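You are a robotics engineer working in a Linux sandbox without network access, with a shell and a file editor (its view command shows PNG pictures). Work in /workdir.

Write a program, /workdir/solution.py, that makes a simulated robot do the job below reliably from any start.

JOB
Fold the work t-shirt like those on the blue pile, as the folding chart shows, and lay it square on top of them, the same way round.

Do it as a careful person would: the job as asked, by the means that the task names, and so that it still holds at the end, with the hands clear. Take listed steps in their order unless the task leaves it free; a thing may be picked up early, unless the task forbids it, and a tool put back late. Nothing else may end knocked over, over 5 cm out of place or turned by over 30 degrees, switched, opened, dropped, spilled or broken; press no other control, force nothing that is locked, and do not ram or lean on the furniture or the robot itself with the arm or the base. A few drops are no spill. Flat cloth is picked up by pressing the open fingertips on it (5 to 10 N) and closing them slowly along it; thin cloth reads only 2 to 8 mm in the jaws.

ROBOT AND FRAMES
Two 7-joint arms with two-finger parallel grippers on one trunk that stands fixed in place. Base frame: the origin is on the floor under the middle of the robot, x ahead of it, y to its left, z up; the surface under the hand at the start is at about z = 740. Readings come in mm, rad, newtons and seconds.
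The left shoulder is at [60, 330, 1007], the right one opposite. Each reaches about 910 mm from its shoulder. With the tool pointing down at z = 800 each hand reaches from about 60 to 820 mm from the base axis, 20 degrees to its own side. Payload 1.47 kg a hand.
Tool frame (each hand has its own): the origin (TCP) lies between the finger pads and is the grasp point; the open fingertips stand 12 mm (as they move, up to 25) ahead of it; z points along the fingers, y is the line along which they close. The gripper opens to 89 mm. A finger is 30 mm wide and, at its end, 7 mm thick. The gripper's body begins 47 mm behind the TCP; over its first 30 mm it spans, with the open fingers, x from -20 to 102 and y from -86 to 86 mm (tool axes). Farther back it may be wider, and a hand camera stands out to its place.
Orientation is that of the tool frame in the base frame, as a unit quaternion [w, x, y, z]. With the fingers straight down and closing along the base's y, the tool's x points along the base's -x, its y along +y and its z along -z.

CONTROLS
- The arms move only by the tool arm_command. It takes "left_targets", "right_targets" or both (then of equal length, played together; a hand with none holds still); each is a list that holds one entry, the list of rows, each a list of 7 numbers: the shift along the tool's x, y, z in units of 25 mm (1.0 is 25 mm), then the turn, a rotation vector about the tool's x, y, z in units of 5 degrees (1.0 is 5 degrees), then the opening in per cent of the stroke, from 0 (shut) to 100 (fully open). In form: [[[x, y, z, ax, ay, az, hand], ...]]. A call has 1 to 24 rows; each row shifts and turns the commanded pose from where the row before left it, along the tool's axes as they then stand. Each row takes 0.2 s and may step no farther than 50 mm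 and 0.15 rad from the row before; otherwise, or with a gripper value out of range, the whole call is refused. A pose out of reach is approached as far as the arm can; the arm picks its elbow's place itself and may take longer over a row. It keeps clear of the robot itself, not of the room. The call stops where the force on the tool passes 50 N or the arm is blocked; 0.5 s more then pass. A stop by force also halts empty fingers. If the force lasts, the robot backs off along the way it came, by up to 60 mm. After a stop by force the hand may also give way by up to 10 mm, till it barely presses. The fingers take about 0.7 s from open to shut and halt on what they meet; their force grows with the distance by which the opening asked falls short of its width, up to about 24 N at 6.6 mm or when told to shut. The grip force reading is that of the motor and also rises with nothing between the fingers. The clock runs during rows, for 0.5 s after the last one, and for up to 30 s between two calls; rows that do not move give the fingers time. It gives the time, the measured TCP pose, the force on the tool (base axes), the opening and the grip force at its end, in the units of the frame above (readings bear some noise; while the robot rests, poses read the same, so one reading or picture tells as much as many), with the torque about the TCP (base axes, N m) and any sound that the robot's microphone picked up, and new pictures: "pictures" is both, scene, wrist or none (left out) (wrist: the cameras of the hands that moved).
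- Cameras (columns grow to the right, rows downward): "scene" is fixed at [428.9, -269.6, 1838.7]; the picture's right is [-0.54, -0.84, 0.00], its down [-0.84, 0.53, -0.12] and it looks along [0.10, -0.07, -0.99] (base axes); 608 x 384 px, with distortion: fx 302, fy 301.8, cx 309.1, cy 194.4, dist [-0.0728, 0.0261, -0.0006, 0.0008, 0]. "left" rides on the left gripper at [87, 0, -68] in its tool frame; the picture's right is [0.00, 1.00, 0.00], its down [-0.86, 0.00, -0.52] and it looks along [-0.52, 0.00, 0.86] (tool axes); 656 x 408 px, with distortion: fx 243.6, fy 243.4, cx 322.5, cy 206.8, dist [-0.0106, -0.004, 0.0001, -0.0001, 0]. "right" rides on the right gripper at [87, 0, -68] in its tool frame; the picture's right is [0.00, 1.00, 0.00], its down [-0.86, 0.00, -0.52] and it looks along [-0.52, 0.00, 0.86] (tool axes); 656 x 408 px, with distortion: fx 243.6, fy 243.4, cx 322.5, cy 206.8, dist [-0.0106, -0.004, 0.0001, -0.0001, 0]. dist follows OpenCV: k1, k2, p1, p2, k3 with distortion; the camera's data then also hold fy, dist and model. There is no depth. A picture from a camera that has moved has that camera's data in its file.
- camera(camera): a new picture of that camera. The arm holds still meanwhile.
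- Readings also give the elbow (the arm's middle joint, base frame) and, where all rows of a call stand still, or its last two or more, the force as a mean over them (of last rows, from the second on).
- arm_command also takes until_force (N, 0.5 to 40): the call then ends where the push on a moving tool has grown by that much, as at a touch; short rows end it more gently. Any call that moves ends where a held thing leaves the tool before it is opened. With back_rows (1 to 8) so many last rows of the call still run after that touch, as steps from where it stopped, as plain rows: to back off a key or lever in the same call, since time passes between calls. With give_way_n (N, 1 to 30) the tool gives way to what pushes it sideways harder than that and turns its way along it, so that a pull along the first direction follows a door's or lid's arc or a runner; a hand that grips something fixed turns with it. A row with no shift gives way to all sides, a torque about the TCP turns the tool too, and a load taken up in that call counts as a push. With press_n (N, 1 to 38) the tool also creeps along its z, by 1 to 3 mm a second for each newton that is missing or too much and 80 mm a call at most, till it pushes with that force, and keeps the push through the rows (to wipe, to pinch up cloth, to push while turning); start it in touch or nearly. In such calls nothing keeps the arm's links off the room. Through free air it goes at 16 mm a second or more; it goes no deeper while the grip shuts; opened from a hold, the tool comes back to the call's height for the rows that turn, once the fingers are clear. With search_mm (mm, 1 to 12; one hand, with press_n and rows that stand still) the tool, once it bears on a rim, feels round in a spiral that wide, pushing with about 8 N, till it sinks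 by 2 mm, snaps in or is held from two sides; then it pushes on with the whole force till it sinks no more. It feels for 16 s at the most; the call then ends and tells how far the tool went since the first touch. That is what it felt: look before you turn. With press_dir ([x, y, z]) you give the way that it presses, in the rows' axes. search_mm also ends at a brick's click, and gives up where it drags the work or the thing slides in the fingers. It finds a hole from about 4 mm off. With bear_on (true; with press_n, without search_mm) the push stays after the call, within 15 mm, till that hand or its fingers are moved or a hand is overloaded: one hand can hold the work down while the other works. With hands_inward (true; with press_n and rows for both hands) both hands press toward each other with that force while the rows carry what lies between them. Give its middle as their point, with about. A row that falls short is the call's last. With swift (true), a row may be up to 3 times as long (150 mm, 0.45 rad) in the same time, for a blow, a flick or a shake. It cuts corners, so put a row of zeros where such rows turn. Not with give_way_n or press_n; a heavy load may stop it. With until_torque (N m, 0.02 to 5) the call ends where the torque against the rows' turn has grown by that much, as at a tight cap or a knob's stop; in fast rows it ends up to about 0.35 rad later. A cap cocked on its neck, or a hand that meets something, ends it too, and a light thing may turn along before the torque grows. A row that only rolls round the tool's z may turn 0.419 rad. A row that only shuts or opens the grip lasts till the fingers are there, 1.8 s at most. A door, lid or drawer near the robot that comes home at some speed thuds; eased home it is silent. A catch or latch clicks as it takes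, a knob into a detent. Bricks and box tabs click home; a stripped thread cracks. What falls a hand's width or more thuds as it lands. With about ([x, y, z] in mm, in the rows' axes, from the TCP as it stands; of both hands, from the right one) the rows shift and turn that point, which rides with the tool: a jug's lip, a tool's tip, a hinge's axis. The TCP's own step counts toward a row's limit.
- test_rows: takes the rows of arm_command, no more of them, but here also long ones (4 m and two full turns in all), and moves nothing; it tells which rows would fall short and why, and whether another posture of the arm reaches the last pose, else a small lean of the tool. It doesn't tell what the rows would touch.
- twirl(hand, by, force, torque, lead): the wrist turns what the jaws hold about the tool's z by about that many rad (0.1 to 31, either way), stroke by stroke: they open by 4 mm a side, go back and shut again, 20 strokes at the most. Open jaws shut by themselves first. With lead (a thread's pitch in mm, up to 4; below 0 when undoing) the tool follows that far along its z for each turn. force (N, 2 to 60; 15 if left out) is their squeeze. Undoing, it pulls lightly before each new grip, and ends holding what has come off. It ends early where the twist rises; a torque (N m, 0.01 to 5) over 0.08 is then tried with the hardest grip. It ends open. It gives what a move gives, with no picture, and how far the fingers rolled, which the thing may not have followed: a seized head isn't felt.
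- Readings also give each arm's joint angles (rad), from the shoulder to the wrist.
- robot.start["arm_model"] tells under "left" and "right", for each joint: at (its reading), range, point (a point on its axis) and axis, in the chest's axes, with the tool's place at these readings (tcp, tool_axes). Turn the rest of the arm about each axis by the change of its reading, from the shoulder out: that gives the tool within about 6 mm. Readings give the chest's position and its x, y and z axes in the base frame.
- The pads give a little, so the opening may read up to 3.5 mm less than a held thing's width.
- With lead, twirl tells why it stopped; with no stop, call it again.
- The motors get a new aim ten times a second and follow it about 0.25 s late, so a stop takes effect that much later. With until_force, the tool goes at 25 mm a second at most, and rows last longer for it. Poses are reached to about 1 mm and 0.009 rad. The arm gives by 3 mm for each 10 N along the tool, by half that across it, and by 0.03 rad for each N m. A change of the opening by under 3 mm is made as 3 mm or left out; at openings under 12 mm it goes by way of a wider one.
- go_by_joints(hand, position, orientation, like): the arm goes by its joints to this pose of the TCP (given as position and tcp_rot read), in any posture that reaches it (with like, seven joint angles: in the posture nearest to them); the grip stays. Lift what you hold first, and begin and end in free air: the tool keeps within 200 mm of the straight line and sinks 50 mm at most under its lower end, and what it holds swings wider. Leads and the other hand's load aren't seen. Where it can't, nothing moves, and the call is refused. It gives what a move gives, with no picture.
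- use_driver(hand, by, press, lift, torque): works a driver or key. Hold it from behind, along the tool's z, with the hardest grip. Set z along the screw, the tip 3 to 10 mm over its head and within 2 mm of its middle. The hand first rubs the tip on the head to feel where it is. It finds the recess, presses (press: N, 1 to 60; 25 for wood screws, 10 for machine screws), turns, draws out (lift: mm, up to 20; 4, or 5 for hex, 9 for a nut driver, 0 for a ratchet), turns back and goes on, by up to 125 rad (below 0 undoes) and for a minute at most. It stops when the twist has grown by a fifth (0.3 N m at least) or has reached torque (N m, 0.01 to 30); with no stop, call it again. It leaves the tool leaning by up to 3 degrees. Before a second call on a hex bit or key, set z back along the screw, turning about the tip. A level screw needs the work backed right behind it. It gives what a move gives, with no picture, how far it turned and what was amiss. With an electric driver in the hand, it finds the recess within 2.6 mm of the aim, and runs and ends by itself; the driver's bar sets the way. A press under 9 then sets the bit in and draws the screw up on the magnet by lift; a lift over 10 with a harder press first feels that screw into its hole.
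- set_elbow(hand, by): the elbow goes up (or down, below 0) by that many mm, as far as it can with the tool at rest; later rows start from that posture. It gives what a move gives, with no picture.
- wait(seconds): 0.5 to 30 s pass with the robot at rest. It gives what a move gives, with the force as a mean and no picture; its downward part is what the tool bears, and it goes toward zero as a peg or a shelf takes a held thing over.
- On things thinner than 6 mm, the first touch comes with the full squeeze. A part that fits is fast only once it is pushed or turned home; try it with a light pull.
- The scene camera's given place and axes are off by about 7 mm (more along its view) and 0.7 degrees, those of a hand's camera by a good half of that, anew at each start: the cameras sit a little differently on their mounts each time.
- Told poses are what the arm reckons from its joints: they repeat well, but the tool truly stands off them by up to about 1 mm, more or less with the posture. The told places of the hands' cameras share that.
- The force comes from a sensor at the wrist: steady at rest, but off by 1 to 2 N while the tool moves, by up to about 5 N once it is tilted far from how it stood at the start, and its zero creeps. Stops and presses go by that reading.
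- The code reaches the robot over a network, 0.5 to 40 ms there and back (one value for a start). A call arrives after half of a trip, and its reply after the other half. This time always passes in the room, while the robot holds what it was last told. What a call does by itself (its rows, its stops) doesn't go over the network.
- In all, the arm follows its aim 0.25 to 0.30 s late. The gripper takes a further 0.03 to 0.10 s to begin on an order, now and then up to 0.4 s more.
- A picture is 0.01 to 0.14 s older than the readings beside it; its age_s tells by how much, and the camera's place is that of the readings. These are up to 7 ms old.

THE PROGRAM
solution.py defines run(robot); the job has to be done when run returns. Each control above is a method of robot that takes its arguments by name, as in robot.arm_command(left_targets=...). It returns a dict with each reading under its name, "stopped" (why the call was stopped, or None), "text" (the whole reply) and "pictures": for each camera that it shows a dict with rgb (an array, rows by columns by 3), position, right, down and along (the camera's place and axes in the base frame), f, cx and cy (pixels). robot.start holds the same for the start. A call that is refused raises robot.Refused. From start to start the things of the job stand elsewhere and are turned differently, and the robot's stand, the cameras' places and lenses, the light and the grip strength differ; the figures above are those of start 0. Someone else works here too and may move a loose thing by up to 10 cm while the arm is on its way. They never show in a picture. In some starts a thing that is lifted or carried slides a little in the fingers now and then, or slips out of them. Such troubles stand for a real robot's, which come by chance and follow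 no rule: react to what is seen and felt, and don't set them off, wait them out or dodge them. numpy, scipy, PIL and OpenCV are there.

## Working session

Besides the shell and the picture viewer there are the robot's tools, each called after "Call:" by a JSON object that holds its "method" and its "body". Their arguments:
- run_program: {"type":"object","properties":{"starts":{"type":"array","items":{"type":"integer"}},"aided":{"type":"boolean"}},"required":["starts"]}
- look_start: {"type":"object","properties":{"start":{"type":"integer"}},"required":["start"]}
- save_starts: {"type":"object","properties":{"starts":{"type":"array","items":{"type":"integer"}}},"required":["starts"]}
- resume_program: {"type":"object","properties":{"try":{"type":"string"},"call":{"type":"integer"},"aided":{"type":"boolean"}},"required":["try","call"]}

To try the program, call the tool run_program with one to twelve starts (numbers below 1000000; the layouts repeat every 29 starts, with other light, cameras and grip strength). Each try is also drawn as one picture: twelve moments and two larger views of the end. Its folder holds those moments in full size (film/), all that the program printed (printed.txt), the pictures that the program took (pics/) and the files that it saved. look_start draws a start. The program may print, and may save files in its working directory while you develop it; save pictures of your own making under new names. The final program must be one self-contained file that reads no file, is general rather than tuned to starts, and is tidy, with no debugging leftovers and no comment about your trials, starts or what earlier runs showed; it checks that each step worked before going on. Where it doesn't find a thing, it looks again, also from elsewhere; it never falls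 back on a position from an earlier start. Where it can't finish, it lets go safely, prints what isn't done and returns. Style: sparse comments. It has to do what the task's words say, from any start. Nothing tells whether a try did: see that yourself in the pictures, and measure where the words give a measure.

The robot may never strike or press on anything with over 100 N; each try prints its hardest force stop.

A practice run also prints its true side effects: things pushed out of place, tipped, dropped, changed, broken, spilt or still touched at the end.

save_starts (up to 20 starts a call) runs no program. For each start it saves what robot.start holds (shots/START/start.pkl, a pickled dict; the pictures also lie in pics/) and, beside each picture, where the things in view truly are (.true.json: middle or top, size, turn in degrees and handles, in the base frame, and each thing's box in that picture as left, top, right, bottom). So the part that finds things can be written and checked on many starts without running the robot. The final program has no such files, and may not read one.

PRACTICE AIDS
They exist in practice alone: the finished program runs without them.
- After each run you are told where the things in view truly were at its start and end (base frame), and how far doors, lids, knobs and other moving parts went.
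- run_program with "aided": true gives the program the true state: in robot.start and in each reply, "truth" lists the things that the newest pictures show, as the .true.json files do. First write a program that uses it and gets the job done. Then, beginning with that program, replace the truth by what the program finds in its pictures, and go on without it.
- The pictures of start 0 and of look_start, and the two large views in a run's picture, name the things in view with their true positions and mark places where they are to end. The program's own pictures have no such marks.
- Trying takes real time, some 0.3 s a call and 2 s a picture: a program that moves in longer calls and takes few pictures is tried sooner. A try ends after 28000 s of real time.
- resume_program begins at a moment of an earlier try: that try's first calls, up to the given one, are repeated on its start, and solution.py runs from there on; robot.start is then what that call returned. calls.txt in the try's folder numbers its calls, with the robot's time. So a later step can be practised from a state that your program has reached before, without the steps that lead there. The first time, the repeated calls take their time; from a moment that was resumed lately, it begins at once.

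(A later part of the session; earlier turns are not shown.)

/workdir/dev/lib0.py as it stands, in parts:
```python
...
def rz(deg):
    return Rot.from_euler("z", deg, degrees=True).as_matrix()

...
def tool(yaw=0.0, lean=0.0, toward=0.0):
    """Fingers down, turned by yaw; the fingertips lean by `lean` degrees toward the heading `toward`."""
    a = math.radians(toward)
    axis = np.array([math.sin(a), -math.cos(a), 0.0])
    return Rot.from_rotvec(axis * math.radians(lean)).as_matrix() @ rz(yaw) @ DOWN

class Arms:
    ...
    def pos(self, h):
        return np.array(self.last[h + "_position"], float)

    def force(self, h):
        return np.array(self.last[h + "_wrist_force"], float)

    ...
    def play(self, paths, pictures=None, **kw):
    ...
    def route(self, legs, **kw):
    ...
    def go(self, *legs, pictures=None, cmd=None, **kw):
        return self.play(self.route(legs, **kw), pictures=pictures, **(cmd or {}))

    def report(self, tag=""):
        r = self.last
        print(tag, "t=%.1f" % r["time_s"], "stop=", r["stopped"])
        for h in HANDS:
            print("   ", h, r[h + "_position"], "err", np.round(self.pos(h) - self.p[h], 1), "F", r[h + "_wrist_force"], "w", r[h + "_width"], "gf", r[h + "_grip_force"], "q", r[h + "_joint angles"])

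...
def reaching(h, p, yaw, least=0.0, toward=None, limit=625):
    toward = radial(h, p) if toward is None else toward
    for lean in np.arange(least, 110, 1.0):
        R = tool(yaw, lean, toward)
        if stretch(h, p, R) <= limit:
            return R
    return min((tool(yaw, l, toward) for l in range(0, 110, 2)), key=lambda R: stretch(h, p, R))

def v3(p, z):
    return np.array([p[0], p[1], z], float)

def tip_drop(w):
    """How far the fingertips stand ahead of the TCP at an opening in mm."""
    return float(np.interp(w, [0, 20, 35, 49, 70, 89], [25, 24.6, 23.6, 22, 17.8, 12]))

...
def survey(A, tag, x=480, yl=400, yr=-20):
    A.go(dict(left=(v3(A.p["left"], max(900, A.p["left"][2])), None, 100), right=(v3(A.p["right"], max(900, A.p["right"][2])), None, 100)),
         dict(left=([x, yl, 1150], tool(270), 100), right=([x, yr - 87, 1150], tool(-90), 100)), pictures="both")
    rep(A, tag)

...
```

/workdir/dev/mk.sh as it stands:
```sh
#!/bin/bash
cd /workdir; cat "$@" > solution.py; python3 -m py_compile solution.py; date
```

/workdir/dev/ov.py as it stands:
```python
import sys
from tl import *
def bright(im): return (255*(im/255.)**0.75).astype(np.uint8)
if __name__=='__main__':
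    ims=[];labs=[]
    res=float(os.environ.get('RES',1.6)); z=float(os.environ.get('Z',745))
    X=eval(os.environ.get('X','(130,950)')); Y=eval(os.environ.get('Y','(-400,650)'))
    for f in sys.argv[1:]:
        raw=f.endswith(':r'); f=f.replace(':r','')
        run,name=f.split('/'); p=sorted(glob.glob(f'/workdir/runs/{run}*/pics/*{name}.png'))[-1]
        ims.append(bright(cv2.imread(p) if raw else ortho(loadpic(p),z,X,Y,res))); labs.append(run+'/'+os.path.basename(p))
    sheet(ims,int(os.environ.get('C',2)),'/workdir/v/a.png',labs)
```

View /workdir/v/a.png

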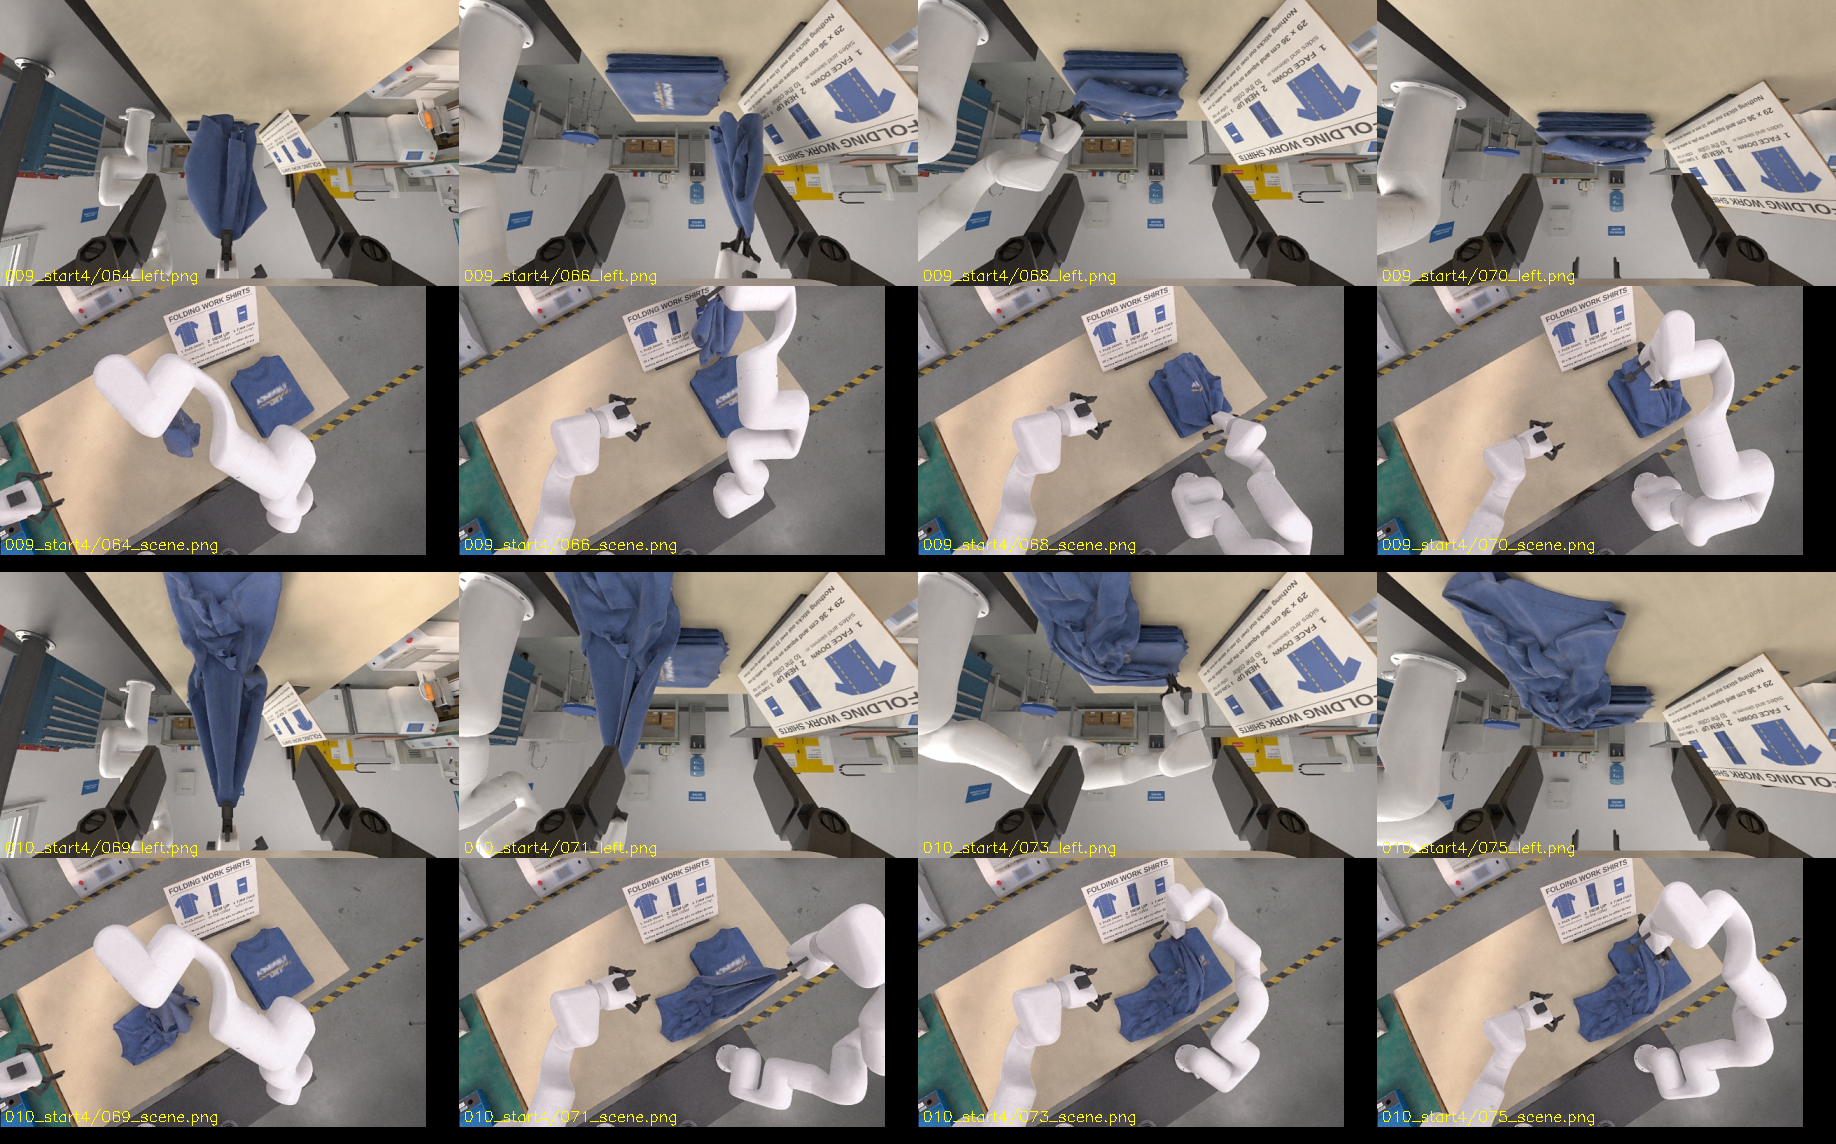

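```bash
cd /workdir; cat > dev/e8.py <<'EOF'
def piles(r):
    t = r.get("truth") or []
    t = t["things"] if isinstance(t, dict) else t
    return sorted([(x["centre"], x["yaw"], x["tilt"]) for x in t if x["name"].startswith("folded")], key=lambda v: v[0][2])

def run(robot):
    A = Arms(robot)
    print("begin", time.time())
    A.go(dict(right=([430, -450, 1130], tool(-90), 100), left=([450, 300, 1100], None, 100)), pictures="both")
    P = piles(A.last); print(P)
    c, yaw = np.array(P[0][0], float), P[0][1] + 90
    u = rz(yaw) @ [0, 1, 0]
    R = tool(-270 + yaw, 20, 90 + yaw)
    s = c - u * 175
    A.go(dict(right=(v3(s, 900), tool(-180), 100)), dict(right=(v3(s, 850), R, 100)), dict(right=(v3(s, 762), R, 100)))
    A.report("down")
    A.go(dict(right=(v3(s + u * 40, 762), R, 100)), step=8, cmd=dict(until_force=12))
    A.report("push")
    A.go(dict(right=(v3(s + u * 90, 762), R, 100)), step=8, cmd=dict(until_force=12))
    A.report("push")
    A.go(dict(right=(v3(s + u * 60, 762), R, 100)), dict(right=(v3(s + u * 60, 1100), tool(-270), 100)), pictures="both")
    print(piles(A.last)); print("end", time.time())
EOF
dev/mk.sh dev/lib0.py dev/e8.py
```

```text
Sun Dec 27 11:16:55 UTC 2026
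```

Call:
{"method": "run_program", "body": {"starts": [2,7,10,14,16,22,24,28], "aided": true}}

```text
start 2: the program ran to its end; ended at 17 s after 6 calls; force stops 0; side effects: none; picture: runs/011_start2/film.png
truly, at the start (base frame, mm): work t-shirt middle [445.0, -21.0, 751.0], its own corners (two of the hem, then the upper outer ends) [[590.0, 29.0, 766.0], [326.0, 62.0, 790.0], [625.0, -278.0, 741.0], [259.0, 246.0, 741.0]], the middle of its top edge [597.0, 103.0, 742.0], 47% lying open; folded work t-shirt middle [449.0, -570.0, 789.0], turned -79.0 degrees; folded work t-shirt middle [463.0, -566.0, 769.0], turned -78.0 degrees
truly, at the end (base frame, mm): work t-shirt middle [445.0, -21.0, 751.0], its own corners (two of the hem, then the upper outer ends) [[590.0, 29.0, 766.0], [326.0, 62.0, 790.0], [625.0, -278.0, 741.0], [259.0, 246.0, 741.0]], the middle of its top edge [597.0, 103.0, 742.0], 47% lying open; folded work t-shirt middle [444.0, -512.0, 789.0], turned -81.0 degrees; folded work t-shirt middle [459.0, -511.0, 769.0], turned -80.0 degrees; folded work t-shirt middle [452.0, -518.0, 749.0], turned -81.0 degrees
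begin 1798370303.9495342
[([457.0, -559.0, 749.0], -81.0, 0), ([463.0, -566.0, 769.0], -78.0, 0), ([449.0, -570.0, 789.0], -79.0, 0)]
down t=10.0 stop= None
    left [449.5, 300.3, 1100.6] err [-0.5  0.3  0.6] F [0.0, -0.2, 0.0] w 88.8 gf 0.0 q [0.564, -0.319, -0.401, 1.955, -0.122, 1.484, -2.951]
    right [484.9, -732.1, 762.1] err [ 0.5 -0.3  0.1] F [0.5, 0.1, 0.1] w 88.8 gf 0.2 q [-0.257, 1.148, -0.986, 1.267, 1.002, 1.548, 0.127]
push t=12.2 stop= None
    left [449.5, 300.3, 1100.6] err [-0.5  0.3  0.6] F [0.1, -0.1, 0.0] w 88.8 gf 0.1 q [0.564, -0.319, -0.401, 1.955, -0.122, 1.484, -2.951]
    right [478.8, -694.5, 764.8] err [ 0.7 -2.2  2.8] F [0.9, -4.5, 3.9] w 89.2 gf 0.4 q [-0.122, 1.066, -1.005, 1.466, 0.993, 1.485, 0.105]
  ! stopped in row 4 (right hand): the force on the tool changed by as much as was asked; the commanded pose now lies on the row's line, as far along as the tool got
push t=13.8 stop= stopped in row 4 (right hand): the force on the tool changed by as much as was asked; the commanded pose now lies on the row's line, as far along as the tool got
    left [449.6, 300.3, 1100.5] err [-0.4  0.3  0.5] F [0.0, 0.0, 0.0] w 88.8 gf 0.1 q [0.564, -0.319, -0.401, 1.955, -0.122, 1.484, -2.951]
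    right [477.0, -678.5, 765.1] err [0. 0. 0.] F [0.2, 0.4, -0.5] w 88.8 gf 0.1 q [-0.072, 1.037, -1.012, 1.534, 0.99, 1.461, 0.103]
[([452.0, -518.0, 749.0], -81.0, 0), ([459.0, -511.0, 769.0], -80.0, 0), ([444.0, -512.0, 789.0], -81.0, 0)]
end 1798370330.7157788

start 7: the program ran to its end; ended at 16 s after 6 calls; force stops 0; side effects: none; picture: runs/011_start7/film.png
truly, at the start (base frame, mm): work t-shirt middle [440.0, 14.0, 751.0], its own corners (two of the hem, then the upper outer ends) [[594.0, 18.0, 766.0], [352.0, 128.0, 790.0], [537.0, -285.0, 741.0], [342.0, 323.0, 741.0]], the middle of its top edge [623.0, 87.0, 742.0], 47% lying open; folded work t-shirt middle [469.0, -556.0, 789.0], turned -85.0 degrees; folded work t-shirt middle [484.0, -548.0, 769.0], turned -84.0 degrees; folded work t-shirt middle [478.0, -546.0, 749.0], turned -87.0 degrees
truly, at the end (base frame, mm): work t-shirt middle [440.0, 14.0, 751.0], its own corners (two of the hem, then the upper outer ends) [[594.0, 18.0, 766.0], [352.0, 128.0, 790.0], [537.0, -285.0, 741.0], [342.0, 323.0, 741.0]], the middle of its top edge [623.0, 87.0, 742.0], 47% lying open; folded work t-shirt middle [470.0, -498.0, 789.0], turned -87.0 degrees; folded work t-shirt middle [486.0, -493.0, 769.0], turned -86.0 degrees; folded work t-shirt middle [478.0, -504.0, 749.0], turned -87.0 degrees
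begin 1798370299.8844872
[([478.0, -546.0, 749.0], -87.0, 0), ([484.0, -548.0, 769.0], -84.0, 0), ([469.0, -556.0, 789.0], -85.0, 0)]
down t=9.4 stop= None
    left [450.2, 300.2, 1099.6] err [ 0.2  0.2 -0.4] F [0.0, 0.0, 0.2] w 88.9 gf 0.0 q [0.572, -0.319, -0.407, 1.957, -0.126, 1.48, -2.948]
    right [486.5, -721.4, 761.8] err [-0.7 -0.6 -0.2] F [-0.1, 0.0, 0.2] w 88.9 gf 0.1 q [-0.213, 1.131, -1.004, 1.333, 1.037, 1.531, 0.208]
push t=11.6 stop= None
    left [450.3, 300.1, 1099.6] err [ 0.3  0.1 -0.4] F [0.1, -0.2, 0.1] w 88.9 gf 0.0 q [0.572, -0.319, -0.407, 1.957, -0.126, 1.48, -2.948]
    right [484.4, -683.2, 765.1] err [-0.7 -2.4  3.1] F [0.3, -4.1, 3.6] w 89.3 gf 0.0 q [-0.08, 1.052, -1.021, 1.518, 1.031, 1.466, 0.194]
  ! stopped in row 5 (right hand): the force on the tool changed by as much as was asked; the commanded pose now lies on the row's line, as far along as the tool got
push t=13.4 stop= stopped in row 5 (right hand): the force on the tool changed by as much as was asked; the commanded pose now lies on the row's line, as far along as the tool got
    left [450.3, 300.0, 1099.6] err [ 0.3  0.  -0.4] F [0.1, -0.1, 0.2] w 88.9 gf 0.0 q [0.572, -0.319, -0.407, 1.957, -0.126, 1.48, -2.948]
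    right [484.0, -661.4, 766.5] err [0. 0. 0.] F [0.1, 0.4, -0.1] w 88.9 gf 0.0 q [-0.003, 1.023, -1.044, 1.6, 1.038, 1.445, 0.19]
[([478.0, -504.0, 749.0], -87.0, 0), ([486.0, -493.0, 769.0], -86.0, 0), ([470.0, -498.0, 789.0], -87.0, 0)]
end 1798370324.7029905

start 10: the program ran to its end; ended at 16 s after 6 calls; force stops 0; side effects: none; picture: runs/011_start10/film.png
truly, at the start (base frame, mm): work t-shirt middle [418.0, 57.0, 751.0], its own corners (two of the hem, then the upper outer ends) [[569.0, 84.0, 766.0], [313.0, 158.0, 790.0], [557.0, -224.0, 741.0], [275.0, 349.0, 741.0]], the middle of its top edge [587.0, 157.0, 742.0], 47% lying open; folded work t-shirt middle [414.0, -558.0, 789.0], turned -92.0 degrees; folded work t-shirt middle [431.0, -559.0, 769.0], turned -90.0 degrees; folding chart middle [761.0, -555.0, 875.0], turned -92.0 degrees; folded work t-shirt middle [425.0, -556.0, 749.0], turned -93.0 degrees
truly, at the end (base frame, mm): work t-shirt middle [418.0, 57.0, 751.0], its own corners (two of the hem, then the upper outer ends) [[569.0, 84.0, 766.0], [313.0, 158.0, 790.0], [557.0, -224.0, 741.0], [275.0, 349.0, 741.0]], the middle of its top edge [587.0, 157.0, 742.0], 47% lying open; folded work t-shirt middle [421.0, -510.0, 789.0], turned -93.0 degrees; folded work t-shirt middle [438.0, -513.0, 769.0], turned -92.0 degrees; folded work t-shirt middle [430.0, -519.0, 749.0], turned -94.0 degrees
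begin 1798370263.9018276
[([425.0, -556.0, 749.0], -93.0, 0), ([431.0, -559.0, 769.0], -90.0, 0), ([414.0, -558.0, 789.0], -92.0, 0)]
down t=9.4 stop= None
    left [450.3, 300.7, 1100.4] err [0.3 0.7 0.4] F [0.0, 0.2, 0.2] w 88.8 gf 0.0 q [0.585, -0.321, -0.419, 1.953, -0.129, 1.485, -2.948]
    right [417.2, -730.9, 762.1] err [ 1.4 -0.1  0.1] F [0.1, -0.4, 0.9] w 88.8 gf 0.1 q [-1.436, 0.808, 0.63, 1.648, -0.241, 1.084, 0.859]
push t=11.5 stop= None
    left [450.3, 300.6, 1100.4] err [0.3 0.6 0.4] F [0.1, -0.1, -0.1] w 88.8 gf 0.1 q [0.585, -0.321, -0.419, 1.953, -0.129, 1.485, -2.948]
    right [418.4, -692.5, 764.3] err [ 0.5 -1.7  2.3] F [-0.9, -3.4, 4.2] w 89.2 gf 0.3 q [-1.45, 0.723, 0.656, 1.806, -0.209, 1.0, 0.888]
  ! stopped in row 5 (right hand): the force on the tool changed by as much as was asked; the commanded pose now lies on the row's line, as far along as the tool got
push t=13.3 stop= stopped in row 5 (right hand): the force on the tool changed by as much as was asked; the commanded pose now lies on the row's line, as far along as the tool got
    left [450.4, 300.6, 1100.4] err [0.4 0.6 0.4] F [-0.2, 0.3, 0.3] w 88.8 gf 0.0 q [0.585, -0.321, -0.419, 1.953, -0.129, 1.485, -2.948]
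    right [420.2, -672.6, 765.4] err [0. 0. 0.] F [-0.1, 0.0, 0.0] w 88.8 gf 0.1 q [-1.466, 0.689, 0.688, 1.874, -0.209, 0.967, 0.916]
[([430.0, -519.0, 749.0], -94.0, 0), ([438.0, -513.0, 769.0], -92.0, 0), ([421.0, -510.0, 789.0], -93.0, 0)]
end 1798370290.189389

start 14: the program ran to its end; ended at 17 s after 6 calls; force stops 0; side effects: none; picture: runs/011_start14/film.png
truly, at the start (base frame, mm): work t-shirt middle [481.0, -60.0, 751.0], its own corners (two of the hem, then the upper outer ends) [[632.0, -34.0, 766.0], [377.0, 40.0, 790.0], [618.0, -342.0, 741.0], [339.0, 232.0, 741.0]], the middle of its top edge [651.0, 38.0, 742.0], 47% lying open; folded work t-shirt middle [542.0, -546.0, 789.0], turned -97.0 degrees; folded work t-shirt middle [558.0, -554.0, 769.0], turned -96.0 degrees; folded work t-shirt middle [552.0, -549.0, 749.0], turned -98.0 degrees
truly, at the end (base frame, mm): work t-shirt middle [481.0, -60.0, 751.0], its own corners (two of the hem, then the upper outer ends) [[632.0, -34.0, 766.0], [377.0, 40.0, 790.0], [618.0, -342.0, 741.0], [339.0, 232.0, 741.0]], the middle of its top edge [651.0, 38.0, 742.0], 47% lying open; folded work t-shirt middle [557.0, -486.0, 789.0], turned -99.0 degrees; folded work t-shirt middle [573.0, -497.0, 769.0], turned -98.0 degrees; folded work t-shirt middle [561.0, -514.0, 749.0], turned -99.0 degrees
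begin 1798370258.1386733
[([552.0, -549.0, 749.0], -98.0, 0), ([558.0, -554.0, 769.0], -96.0, 0), ([542.0, -546.0, 789.0], -97.0, 0)]
down t=9.5 stop= None
    left [449.1, 300.1, 1099.9] err [-0.9  0.1 -0.1] F [0.1, 0.1, -0.1] w 88.8 gf 0.0 q [0.305, -0.297, -0.188, 1.958, -0.054, 1.477, -3.012]
    right [527.5, -723.1, 763.6] err [-0.1 -0.8  1.6] F [-0.3, 0.2, 1.3] w 88.8 gf 0.2 q [1.916, -1.018, -2.475, 1.295, -0.3, 1.182, 1.086]
push t=11.7 stop= None
    left [449.2, 299.9, 1100.0] err [-0.8 -0.1  0. ] F [0.1, -0.1, 0.1] w 88.8 gf 0.0 q [0.305, -0.297, -0.188, 1.958, -0.054, 1.477, -3.012]
    right [532.4, -682.6, 762.3] err [-0.8  0.1  0.3] F [-0.1, -1.8, -0.3] w 88.8 gf 0.0 q [1.895, -0.951, -2.44, 1.459, -0.3, 1.094, 1.145]
  ! stopped in row 7 (right hand): the force on the tool changed by as much as was asked; the commanded pose now lies on the row's line, as far along as the tool got
push t=14.2 stop= stopped in row 7 (right hand): the force on the tool changed by as much as was asked; the commanded pose now lies on the row's line, as far along as the tool got
    left [449.2, 299.9, 1100.0] err [-0.8 -0.1  0. ] F [0.0, -0.1, 0.1] w 88.8 gf 0.0 q [0.305, -0.297, -0.188, 1.958, -0.054, 1.477, -3.012]
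    right [538.1, -647.7, 766.2] err [0. 0. 0.] F [-0.1, -0.2, -0.1] w 88.8 gf 0.1 q [1.887, -0.895, -2.405, 1.58, -0.302, 1.028, 1.208]
[([561.0, -514.0, 749.0], -99.0, 0), ([573.0, -497.0, 769.0], -98.0, 0), ([557.0, -486.0, 789.0], -99.0, 0)]
end 1798370287.2555914

start 16: the program ran to its end; ended at 15 s after 6 calls; force stops 0; side effects: none; picture: runs/011_start16/film.png
truly, at the start (base frame, mm): work t-shirt middle [481.0, -22.0, 751.0], its own corners (two of the hem, then the upper outer ends) [[630.0, 11.0, 766.0], [372.0, 74.0, 790.0], [631.0, -298.0, 741.0], [326.0, 263.0, 741.0]], the middle of its top edge [646.0, 84.0, 742.0], 47% lying open; folded work t-shirt middle [453.0, -574.0, 789.0], turned -99.0 degrees
truly, at the end (base frame, mm): work t-shirt middle [481.0, -22.0, 751.0], its own corners (two of the hem, then the upper outer ends) [[630.0, 11.0, 766.0], [372.0, 74.0, 790.0], [631.0, -298.0, 741.0], [326.0, 263.0, 741.0]], the middle of its top edge [646.0, 84.0, 742.0], 47% lying open; folded work t-shirt middle [464.0, -528.0, 789.0], turned -100.0 degrees; folded work t-shirt middle [479.0, -540.0, 769.0], turned -99.0 degrees; folded work t-shirt middle [470.0, -546.0, 749.0], turned -100.0 degrees
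begin 1798370264.6742978
[([463.0, -576.0, 749.0], -100.0, 0), ([469.0, -585.0, 769.0], -98.0, 0), ([453.0, -574.0, 789.0], -99.0, 0)]
down t=9.5 stop= None
    left [449.3, 300.4, 1099.7] err [-0.7  0.4 -0.3] F [0.1, 0.0, -0.1] w 88.8 gf 0.1 q [0.599, -0.325, -0.429, 1.955, -0.134, 1.485, -2.939]
    right [433.5, -748.3, 762.3] err [0.9 0.  0.3] F [0.3, 0.1, 1.1] w 88.8 gf 0.1 q [1.77, -0.84, -2.574, 1.559, -0.176, 1.086, 0.93]
push t=11.7 stop= None
    left [449.3, 300.2, 1099.8] err [-0.7  0.2 -0.2] F [-0.2, 0.1, 0.0] w 88.8 gf 0.1 q [0.599, -0.325, -0.429, 1.955, -0.134, 1.485, -2.939]
    right [440.1, -710.8, 764.2] err [ 0.5 -1.9  2.2] F [-0.7, -3.5, 3.7] w 88.8 gf 0.5 q [1.772, -0.757, -2.559, 1.709, -0.145, 1.002, 0.963]
  ! stopped in row 3 (right hand): the force on the tool changed by as much as was asked; the commanded pose now lies on the row's line, as far along as the tool got
push t=13.0 stop= stopped in row 3 (right hand): the force on the tool changed by as much as was asked; the commanded pose now lies on the row's line, as far along as the tool got
    left [449.4, 300.2, 1099.8] err [-0.6  0.2 -0.2] F [0.1, -0.1, 0.3] w 88.8 gf 0.0 q [0.599, -0.325, -0.429, 1.955, -0.134, 1.485, -2.939]
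    right [442.8, -699.5, 764.9] err [0. 0. 0.] F [0.3, 0.1, 0.4] w 88.8 gf 0.0 q [1.765, -0.742, -2.541, 1.745, -0.145, 0.983, 0.981]
[([470.0, -546.0, 749.0], -100.0, 0), ([479.0, -540.0, 769.0], -99.0, 0), ([464.0, -528.0, 789.0], -100.0, 0)]
end 1798370291.8616147

start 22: the program ran to its end; ended at 17 s after 6 calls; force stops 0; side effects: none; picture: runs/011_start22/film.png
truly, at the start (base frame, mm): work t-shirt middle [447.0, -110.0, 751.0], its own corners (two of the hem, then the upper outer ends) [[600.0, -95.0, 766.0], [351.0, -1.0, 790.0], [562.0, -402.0, 741.0], [329.0, 193.0, 741.0]], the middle of its top edge [624.0, -25.0, 742.0], 47% lying open
truly, at the end (base frame, mm): work t-shirt middle [447.0, -110.0, 751.0], its own corners (two of the hem, then the upper outer ends) [[600.0, -95.0, 766.0], [351.0, -1.0, 790.0], [562.0, -402.0, 741.0], [329.0, 193.0, 741.0]], the middle of its top edge [624.0, -25.0, 742.0], 47% lying open; folded work t-shirt middle [459.0, -614.0, 789.0], turned -98.0 degrees; folded work t-shirt middle [475.0, -624.0, 769.0], turned -97.0 degrees; folded work t-shirt middle [466.0, -634.0, 749.0], turned -98.0 degrees; folding chart middle [794.0, -736.0, 875.0], turned -86.0 degrees
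begin 1798370262.2680826
[([458.0, -672.0, 749.0], -97.0, 0), ([464.0, -675.0, 769.0], -95.0, 0), ([448.0, -668.0, 789.0], -96.0, 0)]
down t=9.8 stop= None
    left [449.2, 300.6, 1099.9] err [-0.8  0.6 -0.1] F [0.2, -0.1, -0.1] w 88.9 gf 0.1 q [0.258, -0.297, -0.152, 1.96, -0.044, 1.475, -3.026]
    right [436.3, -846.1, 762.4] err [-0.4 -0.4  0.4] F [-0.2, 0.0, -0.3] w 88.9 gf 0.1 q [1.881, -1.176, -2.606, 0.885, -0.269, 1.426, 0.806]
push t=11.9 stop= None
    left [449.2, 300.7, 1099.9] err [-0.8  0.7 -0.1] F [0.1, 0.0, -0.1] w 88.9 gf 0.0 q [0.258, -0.297, -0.152, 1.96, -0.044, 1.475, -3.026]
    right [440.7, -808.2, 764.5] err [-0.8 -2.2  2.5] F [-1.1, -2.6, 2.8] w 88.9 gf 0.2 q [1.812, -1.033, -2.56, 1.194, -0.267, 1.278, 0.871]
  ! stopped in row 6 (right hand): the force on the tool changed by as much as was asked; the commanded pose now lies on the row's line, as far along as the tool got
push t=14.1 stop= stopped in row 6 (right hand): the force on the tool changed by as much as was asked; the commanded pose now lies on the row's line, as far along as the tool got
    left [449.2, 300.8, 1099.8] err [-0.8  0.8 -0.2] F [0.2, -0.2, -0.1] w 88.9 gf 0.0 q [0.258, -0.297, -0.152, 1.96, -0.044, 1.475, -3.026]
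    right [445.2, -778.7, 767.7] err [0. 0. 0.] F [-0.3, -0.1, 0.0] w 88.9 gf 0.0 q [1.798, -0.944, -2.555, 1.356, -0.244, 1.201, 0.902]
[([466.0, -634.0, 749.0], -98.0, 0), ([475.0, -624.0, 769.0], -97.0, 0), ([459.0, -614.0, 789.0], -98.0, 0)]
end 1798370289.6895308

start 24: the program crashed; ended at 4 s after 3 calls; force stops 0; side effects: none; picture: runs/011_start24/film.png
truly, at the start (base frame, mm): work t-shirt middle [474.0, -70.0, 751.0], its own corners (two of the hem, then the upper outer ends) [[626.0, -52.0, 766.0], [375.0, 36.0, 790.0], [598.0, -359.0, 741.0], [347.0, 229.0, 741.0]], the middle of its top edge [649.0, 20.0, 742.0], 47% lying open; folded work t-shirt middle [453.0, -651.0, 789.0], turned -96.0 degrees; folded work t-shirt middle [470.0, -658.0, 769.0], turned -95.0 degrees; folded work t-shirt middle [464.0, -655.0, 749.0], turned -97.0 degrees
truly, at the end (base frame, mm): work t-shirt middle [474.0, -70.0, 751.0], its own corners (two of the hem, then the upper outer ends) [[626.0, -52.0, 766.0], [375.0, 36.0, 790.0], [598.0, -359.0, 741.0], [347.0, 229.0, 741.0]], the middle of its top edge [649.0, 20.0, 742.0], 47% lying open; folded work t-shirt middle [453.0, -651.0, 789.0], turned -96.0 degrees; folded work t-shirt middle [470.0, -658.0, 769.0], turned -95.0 degrees; folded work t-shirt middle [464.0, -655.0, 749.0], turned -97.0 degrees
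begin 1798370264.2116702
  ! right hand out of reach, approached as far as the arm can: row 12 (row 12: the arm would meet the robot's body; short by 12.0 mm and 0.14 rad)
[([464.0, -655.0, 749.0], -97.0, 0), ([470.0, -658.0, 769.0], -95.0, 0), ([453.0, -651.0, 789.0], -96.0, 0)]
  ! right hand out of reach, approached as far as the arm can: row 1 (row 1: the arm would meet the robot's body; short by 33.0 mm and 0.122 rad)
Traceback (most recent call last):
  File "solution.py", line 200, in run
    A.go(dict(right=(v3(s, 900), tool(-180), 100)), dict(right=(v3(s, 850), R, 100)), dict(right=(v3(s, 762), R, 100)))
    ~~~~^^^^^^^^^^^^^^^^^^^^^^^^^^^^^^^^^^^^^^^^^^^^^^^^^^^^^^^^^^^^^^^^^^^^^^^^^^^^^^^^^^^^^^^^^^^^^^^^^^^^^^^^^^^^^^^
  File "solution.py", line 93, in go
    return self.play(self.route(legs, **kw), pictures=pictures, **(cmd or {}))
           ~~~~~~~~~^^^^^^^^^^^^^^^^^^^^^^^^^^^^^^^^^^^^^^^^^^^^^^^^^^^^^^^^^^
  File "solution.py", line 54, in play
    self.last = self.robot.arm_command(**args, **kw)
                ~~~~~~~~~~~~~~~~~~~~~~^^^^^^^^^^^^^^
Refused: row 1 steps farther than a row can; nothing moved

start 28: the program ran to its end; ended at 17 s after 6 calls; force stops 0; side effects: none; picture: runs/011_start28/film.png
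truly, at the start (base frame, mm): work t-shirt middle [433.0, -54.0, 751.0], its own corners (two of the hem, then the upper outer ends) [[581.0, -17.0, 766.0], [322.0, 39.0, 790.0], [590.0, -326.0, 741.0], [271.0, 228.0, 741.0]], the middle of its top edge [595.0, 56.0, 742.0], 47% lying open; folded work t-shirt middle [438.0, -655.0, 789.0], turned -81.0 degrees; folded work t-shirt middle [452.0, -650.0, 769.0], turned -80.0 degrees; folded work t-shirt middle [446.0, -642.0, 749.0], turned -83.0 degrees
truly, at the end (base frame, mm): work t-shirt middle [433.0, -54.0, 751.0], its own corners (two of the hem, then the upper outer ends) [[581.0, -17.0, 766.0], [322.0, 39.0, 790.0], [590.0, -326.0, 741.0], [271.0, 228.0, 741.0]], the middle of its top edge [595.0, 56.0, 742.0], 47% lying open; folded work t-shirt middle [436.0, -595.0, 789.0], turned -84.0 degrees; folded work t-shirt middle [451.0, -589.0, 769.0], turned -83.0 degrees; folded work t-shirt middle [444.0, -606.0, 749.0], turned -83.0 degrees; folding chart middle [796.0, -687.0, 875.0], turned -90.0 degrees
begin 1798370263.4007108
[([446.0, -642.0, 749.0], -83.0, 0), ([452.0, -650.0, 769.0], -80.0, 0), ([438.0, -655.0, 789.0], -81.0, 0)]
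down t=10.2 stop= None
    left [449.5, 300.1, 1099.9] err [-0.5  0.1 -0.1] F [-0.1, -0.2, -0.1] w 88.7 gf 0.0 q [0.11, -0.291, -0.028, 1.958, -0.007, 1.475, -3.06]
    right [467.5, -815.4, 762.4] err [0.2 0.3 0.4] F [-0.3, 0.2, 0.0] w 88.7 gf 0.2 q [-1.182, 1.218, 0.595, 0.817, -0.367, 1.504, 0.672]
push t=12.4 stop= None
    left [449.5, 300.1, 1099.9] err [-0.5  0.1 -0.1] F [-0.1, -0.2, -0.2] w 88.7 gf 0.1 q [0.11, -0.291, -0.028, 1.958, -0.007, 1.475, -3.06]
    right [462.8, -778.5, 766.2] err [ 0.3 -2.5  4.2] F [0.5, -3.9, 3.5] w 88.7 gf 0.5 q [-1.274, 1.047, 0.625, 1.173, -0.346, 1.344, 0.737]
  ! stopped in row 4 (right hand): the force on the tool changed by as much as was asked; the commanded pose now lies on the row's line, as far along as the tool got
push t=14.0 stop= stopped in row 4 (right hand): the force on the tool changed by as much as was asked; the commanded pose now lies on the row's line, as far along as the tool got
    left [449.6, 300.0, 1099.9] err [-0.4 -0.  -0.1] F [0.0, -0.3, -0.2] w 88.7 gf 0.0 q [0.11, -0.291, -0.028, 1.958, -0.007, 1.475, -3.06]
    right [461.5, -763.6, 767.8] err [0. 0. 0.] F [-0.3, -0.1, -0.1] w 88.7 gf 0.2 q [-1.309, 1.009, 0.66, 1.271, -0.361, 1.304, 0.768]
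[([444.0, -606.0, 749.0], -83.0, 0), ([451.0, -589.0, 769.0], -83.0, 0), ([436.0, -595.0, 789.0], -84.0, 0)]
end 1798370292.0248206
```

```bash
cd /workdir; cat > dev/e9.py <<'EOF'
def stroke(a, b, yaw, w, z, h):
    a, b = np.array(a, float), np.array(b, float)
    out = []
    for p, dz, st in ((a, 50, 48), (a, 0, 25), (b, 0, 40), (b, 50, 48)):
        R = reaching(h, v3(p, 770), yaw)
        out.append(((v3(p, z + dz + tip_drop(w) * -R[2, 2] + 14 * abs(R[2, 0]) + (w / 2 + 7) * abs(R[2, 1])), R, w / 0.89), st))
    return out

def strokes(A, plan):
    paths = {h: A.route([{h: g, "step": st} for s in ss for g, st in s])[h] for h, ss in plan.items()}
    A.play(paths)

def run(robot):
    A = Arms(robot)
    for w in (89, 45, 0):
        A.go(dict(right=([480, -280, 800], tool(-90), w / 0.89)), dict(right=([480, -280, 744 + tip_drop(w)], None, None), n=3))
        A.go(dict(right=([480, -280, 735 + tip_drop(w)], None, None)), step=1.5, cmd=dict(until_force=3))
        print(w, A.pos("right"), A.force("right"))
        A.go(dict(right=(A.p["right"] - [0, 0, 1.5], None, None), n=2))
        print(w, A.pos("right"), A.force("right"))
    A.go(dict(right=([480, -280, 850], tool(-180), 50)))
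    z = 746
    strokes(A, dict(left=[stroke([600, 330], [870, 270], 270, 45, z, "left"), stroke([600, 230], [800, 190], 270, 45, z, "left"), stroke([600, 350], [680, 490], 220, 45, z, "left")],
                    right=[stroke([500, 120], [240, -160], -135, 60, z, "right"), stroke([450, 100], [230, 20], -180, 60, z, "right"), stroke([560, 50], [450, -200], -110, 60, z, "right")]))
    survey(A, "s1")
EOF
dev/mk.sh dev/lib0.py dev/e9.py
```

```text
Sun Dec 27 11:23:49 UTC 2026
```

Call:
{"method": "resume_program", "body": {"try": "006_start4", "call": 17, "aided": true}}

```text
start 4: the program ran to its end; ended at 89 s after 12 calls; force stops 1, the hardest at 60 N; side effects: none; picture: runs/012_start4/film.png
truly, at the start (base frame, mm): work t-shirt middle [469.0, 15.0, 751.0], its own corners (two of the hem, then the upper outer ends) [[619.0, 46.0, 766.0], [362.0, 113.0, 790.0], [615.0, -263.0, 741.0], [319.0, 303.0, 741.0]], the middle of its top edge [636.0, 118.0, 742.0], 47% lying open
truly, at the end (base frame, mm): work t-shirt middle [488.0, 123.0, 749.0], its own corners (two of the hem, then the upper outer ends) [[706.0, -122.0, 746.0], [290.0, -101.0, 742.0], [293.0, 334.0, 760.0], [731.0, 149.0, 741.0]], the middle of its top edge [568.0, 289.0, 744.0], 62% lying open
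  ! stopped in row 4 (right hand): the force on the tool changed by as much as was asked; the commanded pose now lies on the row's line, as far along as the tool got
89 [ 479.4 -278.4  752.5] [-0.3 -0.3  0.4]
89 [ 479.5 -278.4  752.3] [-0.6 -0.4  2.5]
  ! stopped in row 4 (right hand): the force on the tool changed by as much as was asked; the commanded pose now lies on the row's line, as far along as the tool got
45 [ 480.  -279.6  763.7] [-0.3 -0.5  0.4]
45 [ 480.1 -279.6  763.7] [-0.8 -0.6  2.6]
  ! stopped in row 5 (right hand): the force on the tool changed by as much as was asked; the commanded pose now lies on the row's line, as far along as the tool got
0 [ 480.  -280.7  764.5] [-0.3 -0.2  0.8]
0 [ 480.  -280.7  764.5] [-1.2 -0.3  2.9]
  ! stops so far: 1, the hardest at 60 N
  ! stopped in row 17 (left hand): the force on the tool passed its limit at 60 N (the readings are from after the stop); the commanded pose is now the measured one
  ! stops so far: 1, the hardest at 60 N
s1 t=88.6 stop= None
    left [468.5, 392.2, 1140.6] err [-11.5  -7.8  -9.4] F [-0.1, 0.2, -0.2] w 88.7 gf 0.1 q [0.119, -0.229, -0.216, 1.784, -0.072, 1.548, 1.456]
    right [484.7, -106.0, 1151.6] err [4.7 1.  1.6] F [-0.7, -0.1, 0.2] w 88.7 gf 0.0 q [0.789, 0.066, -0.321, 1.433, 0.019, 1.656, -1.1]
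    real 82 ([[706.0, -122.0, 746.0], [290.0, -101.0, 742.0], [293.0, 334.0, 760.0], [731.0, 149.0, 741.0]], [568.0, 289.0, 744.0], 787.0, 0.62)
```

```bash
cd /workdir/dev; python3 mo.py 006/-1 012/-1
```

```text
(no output)
```

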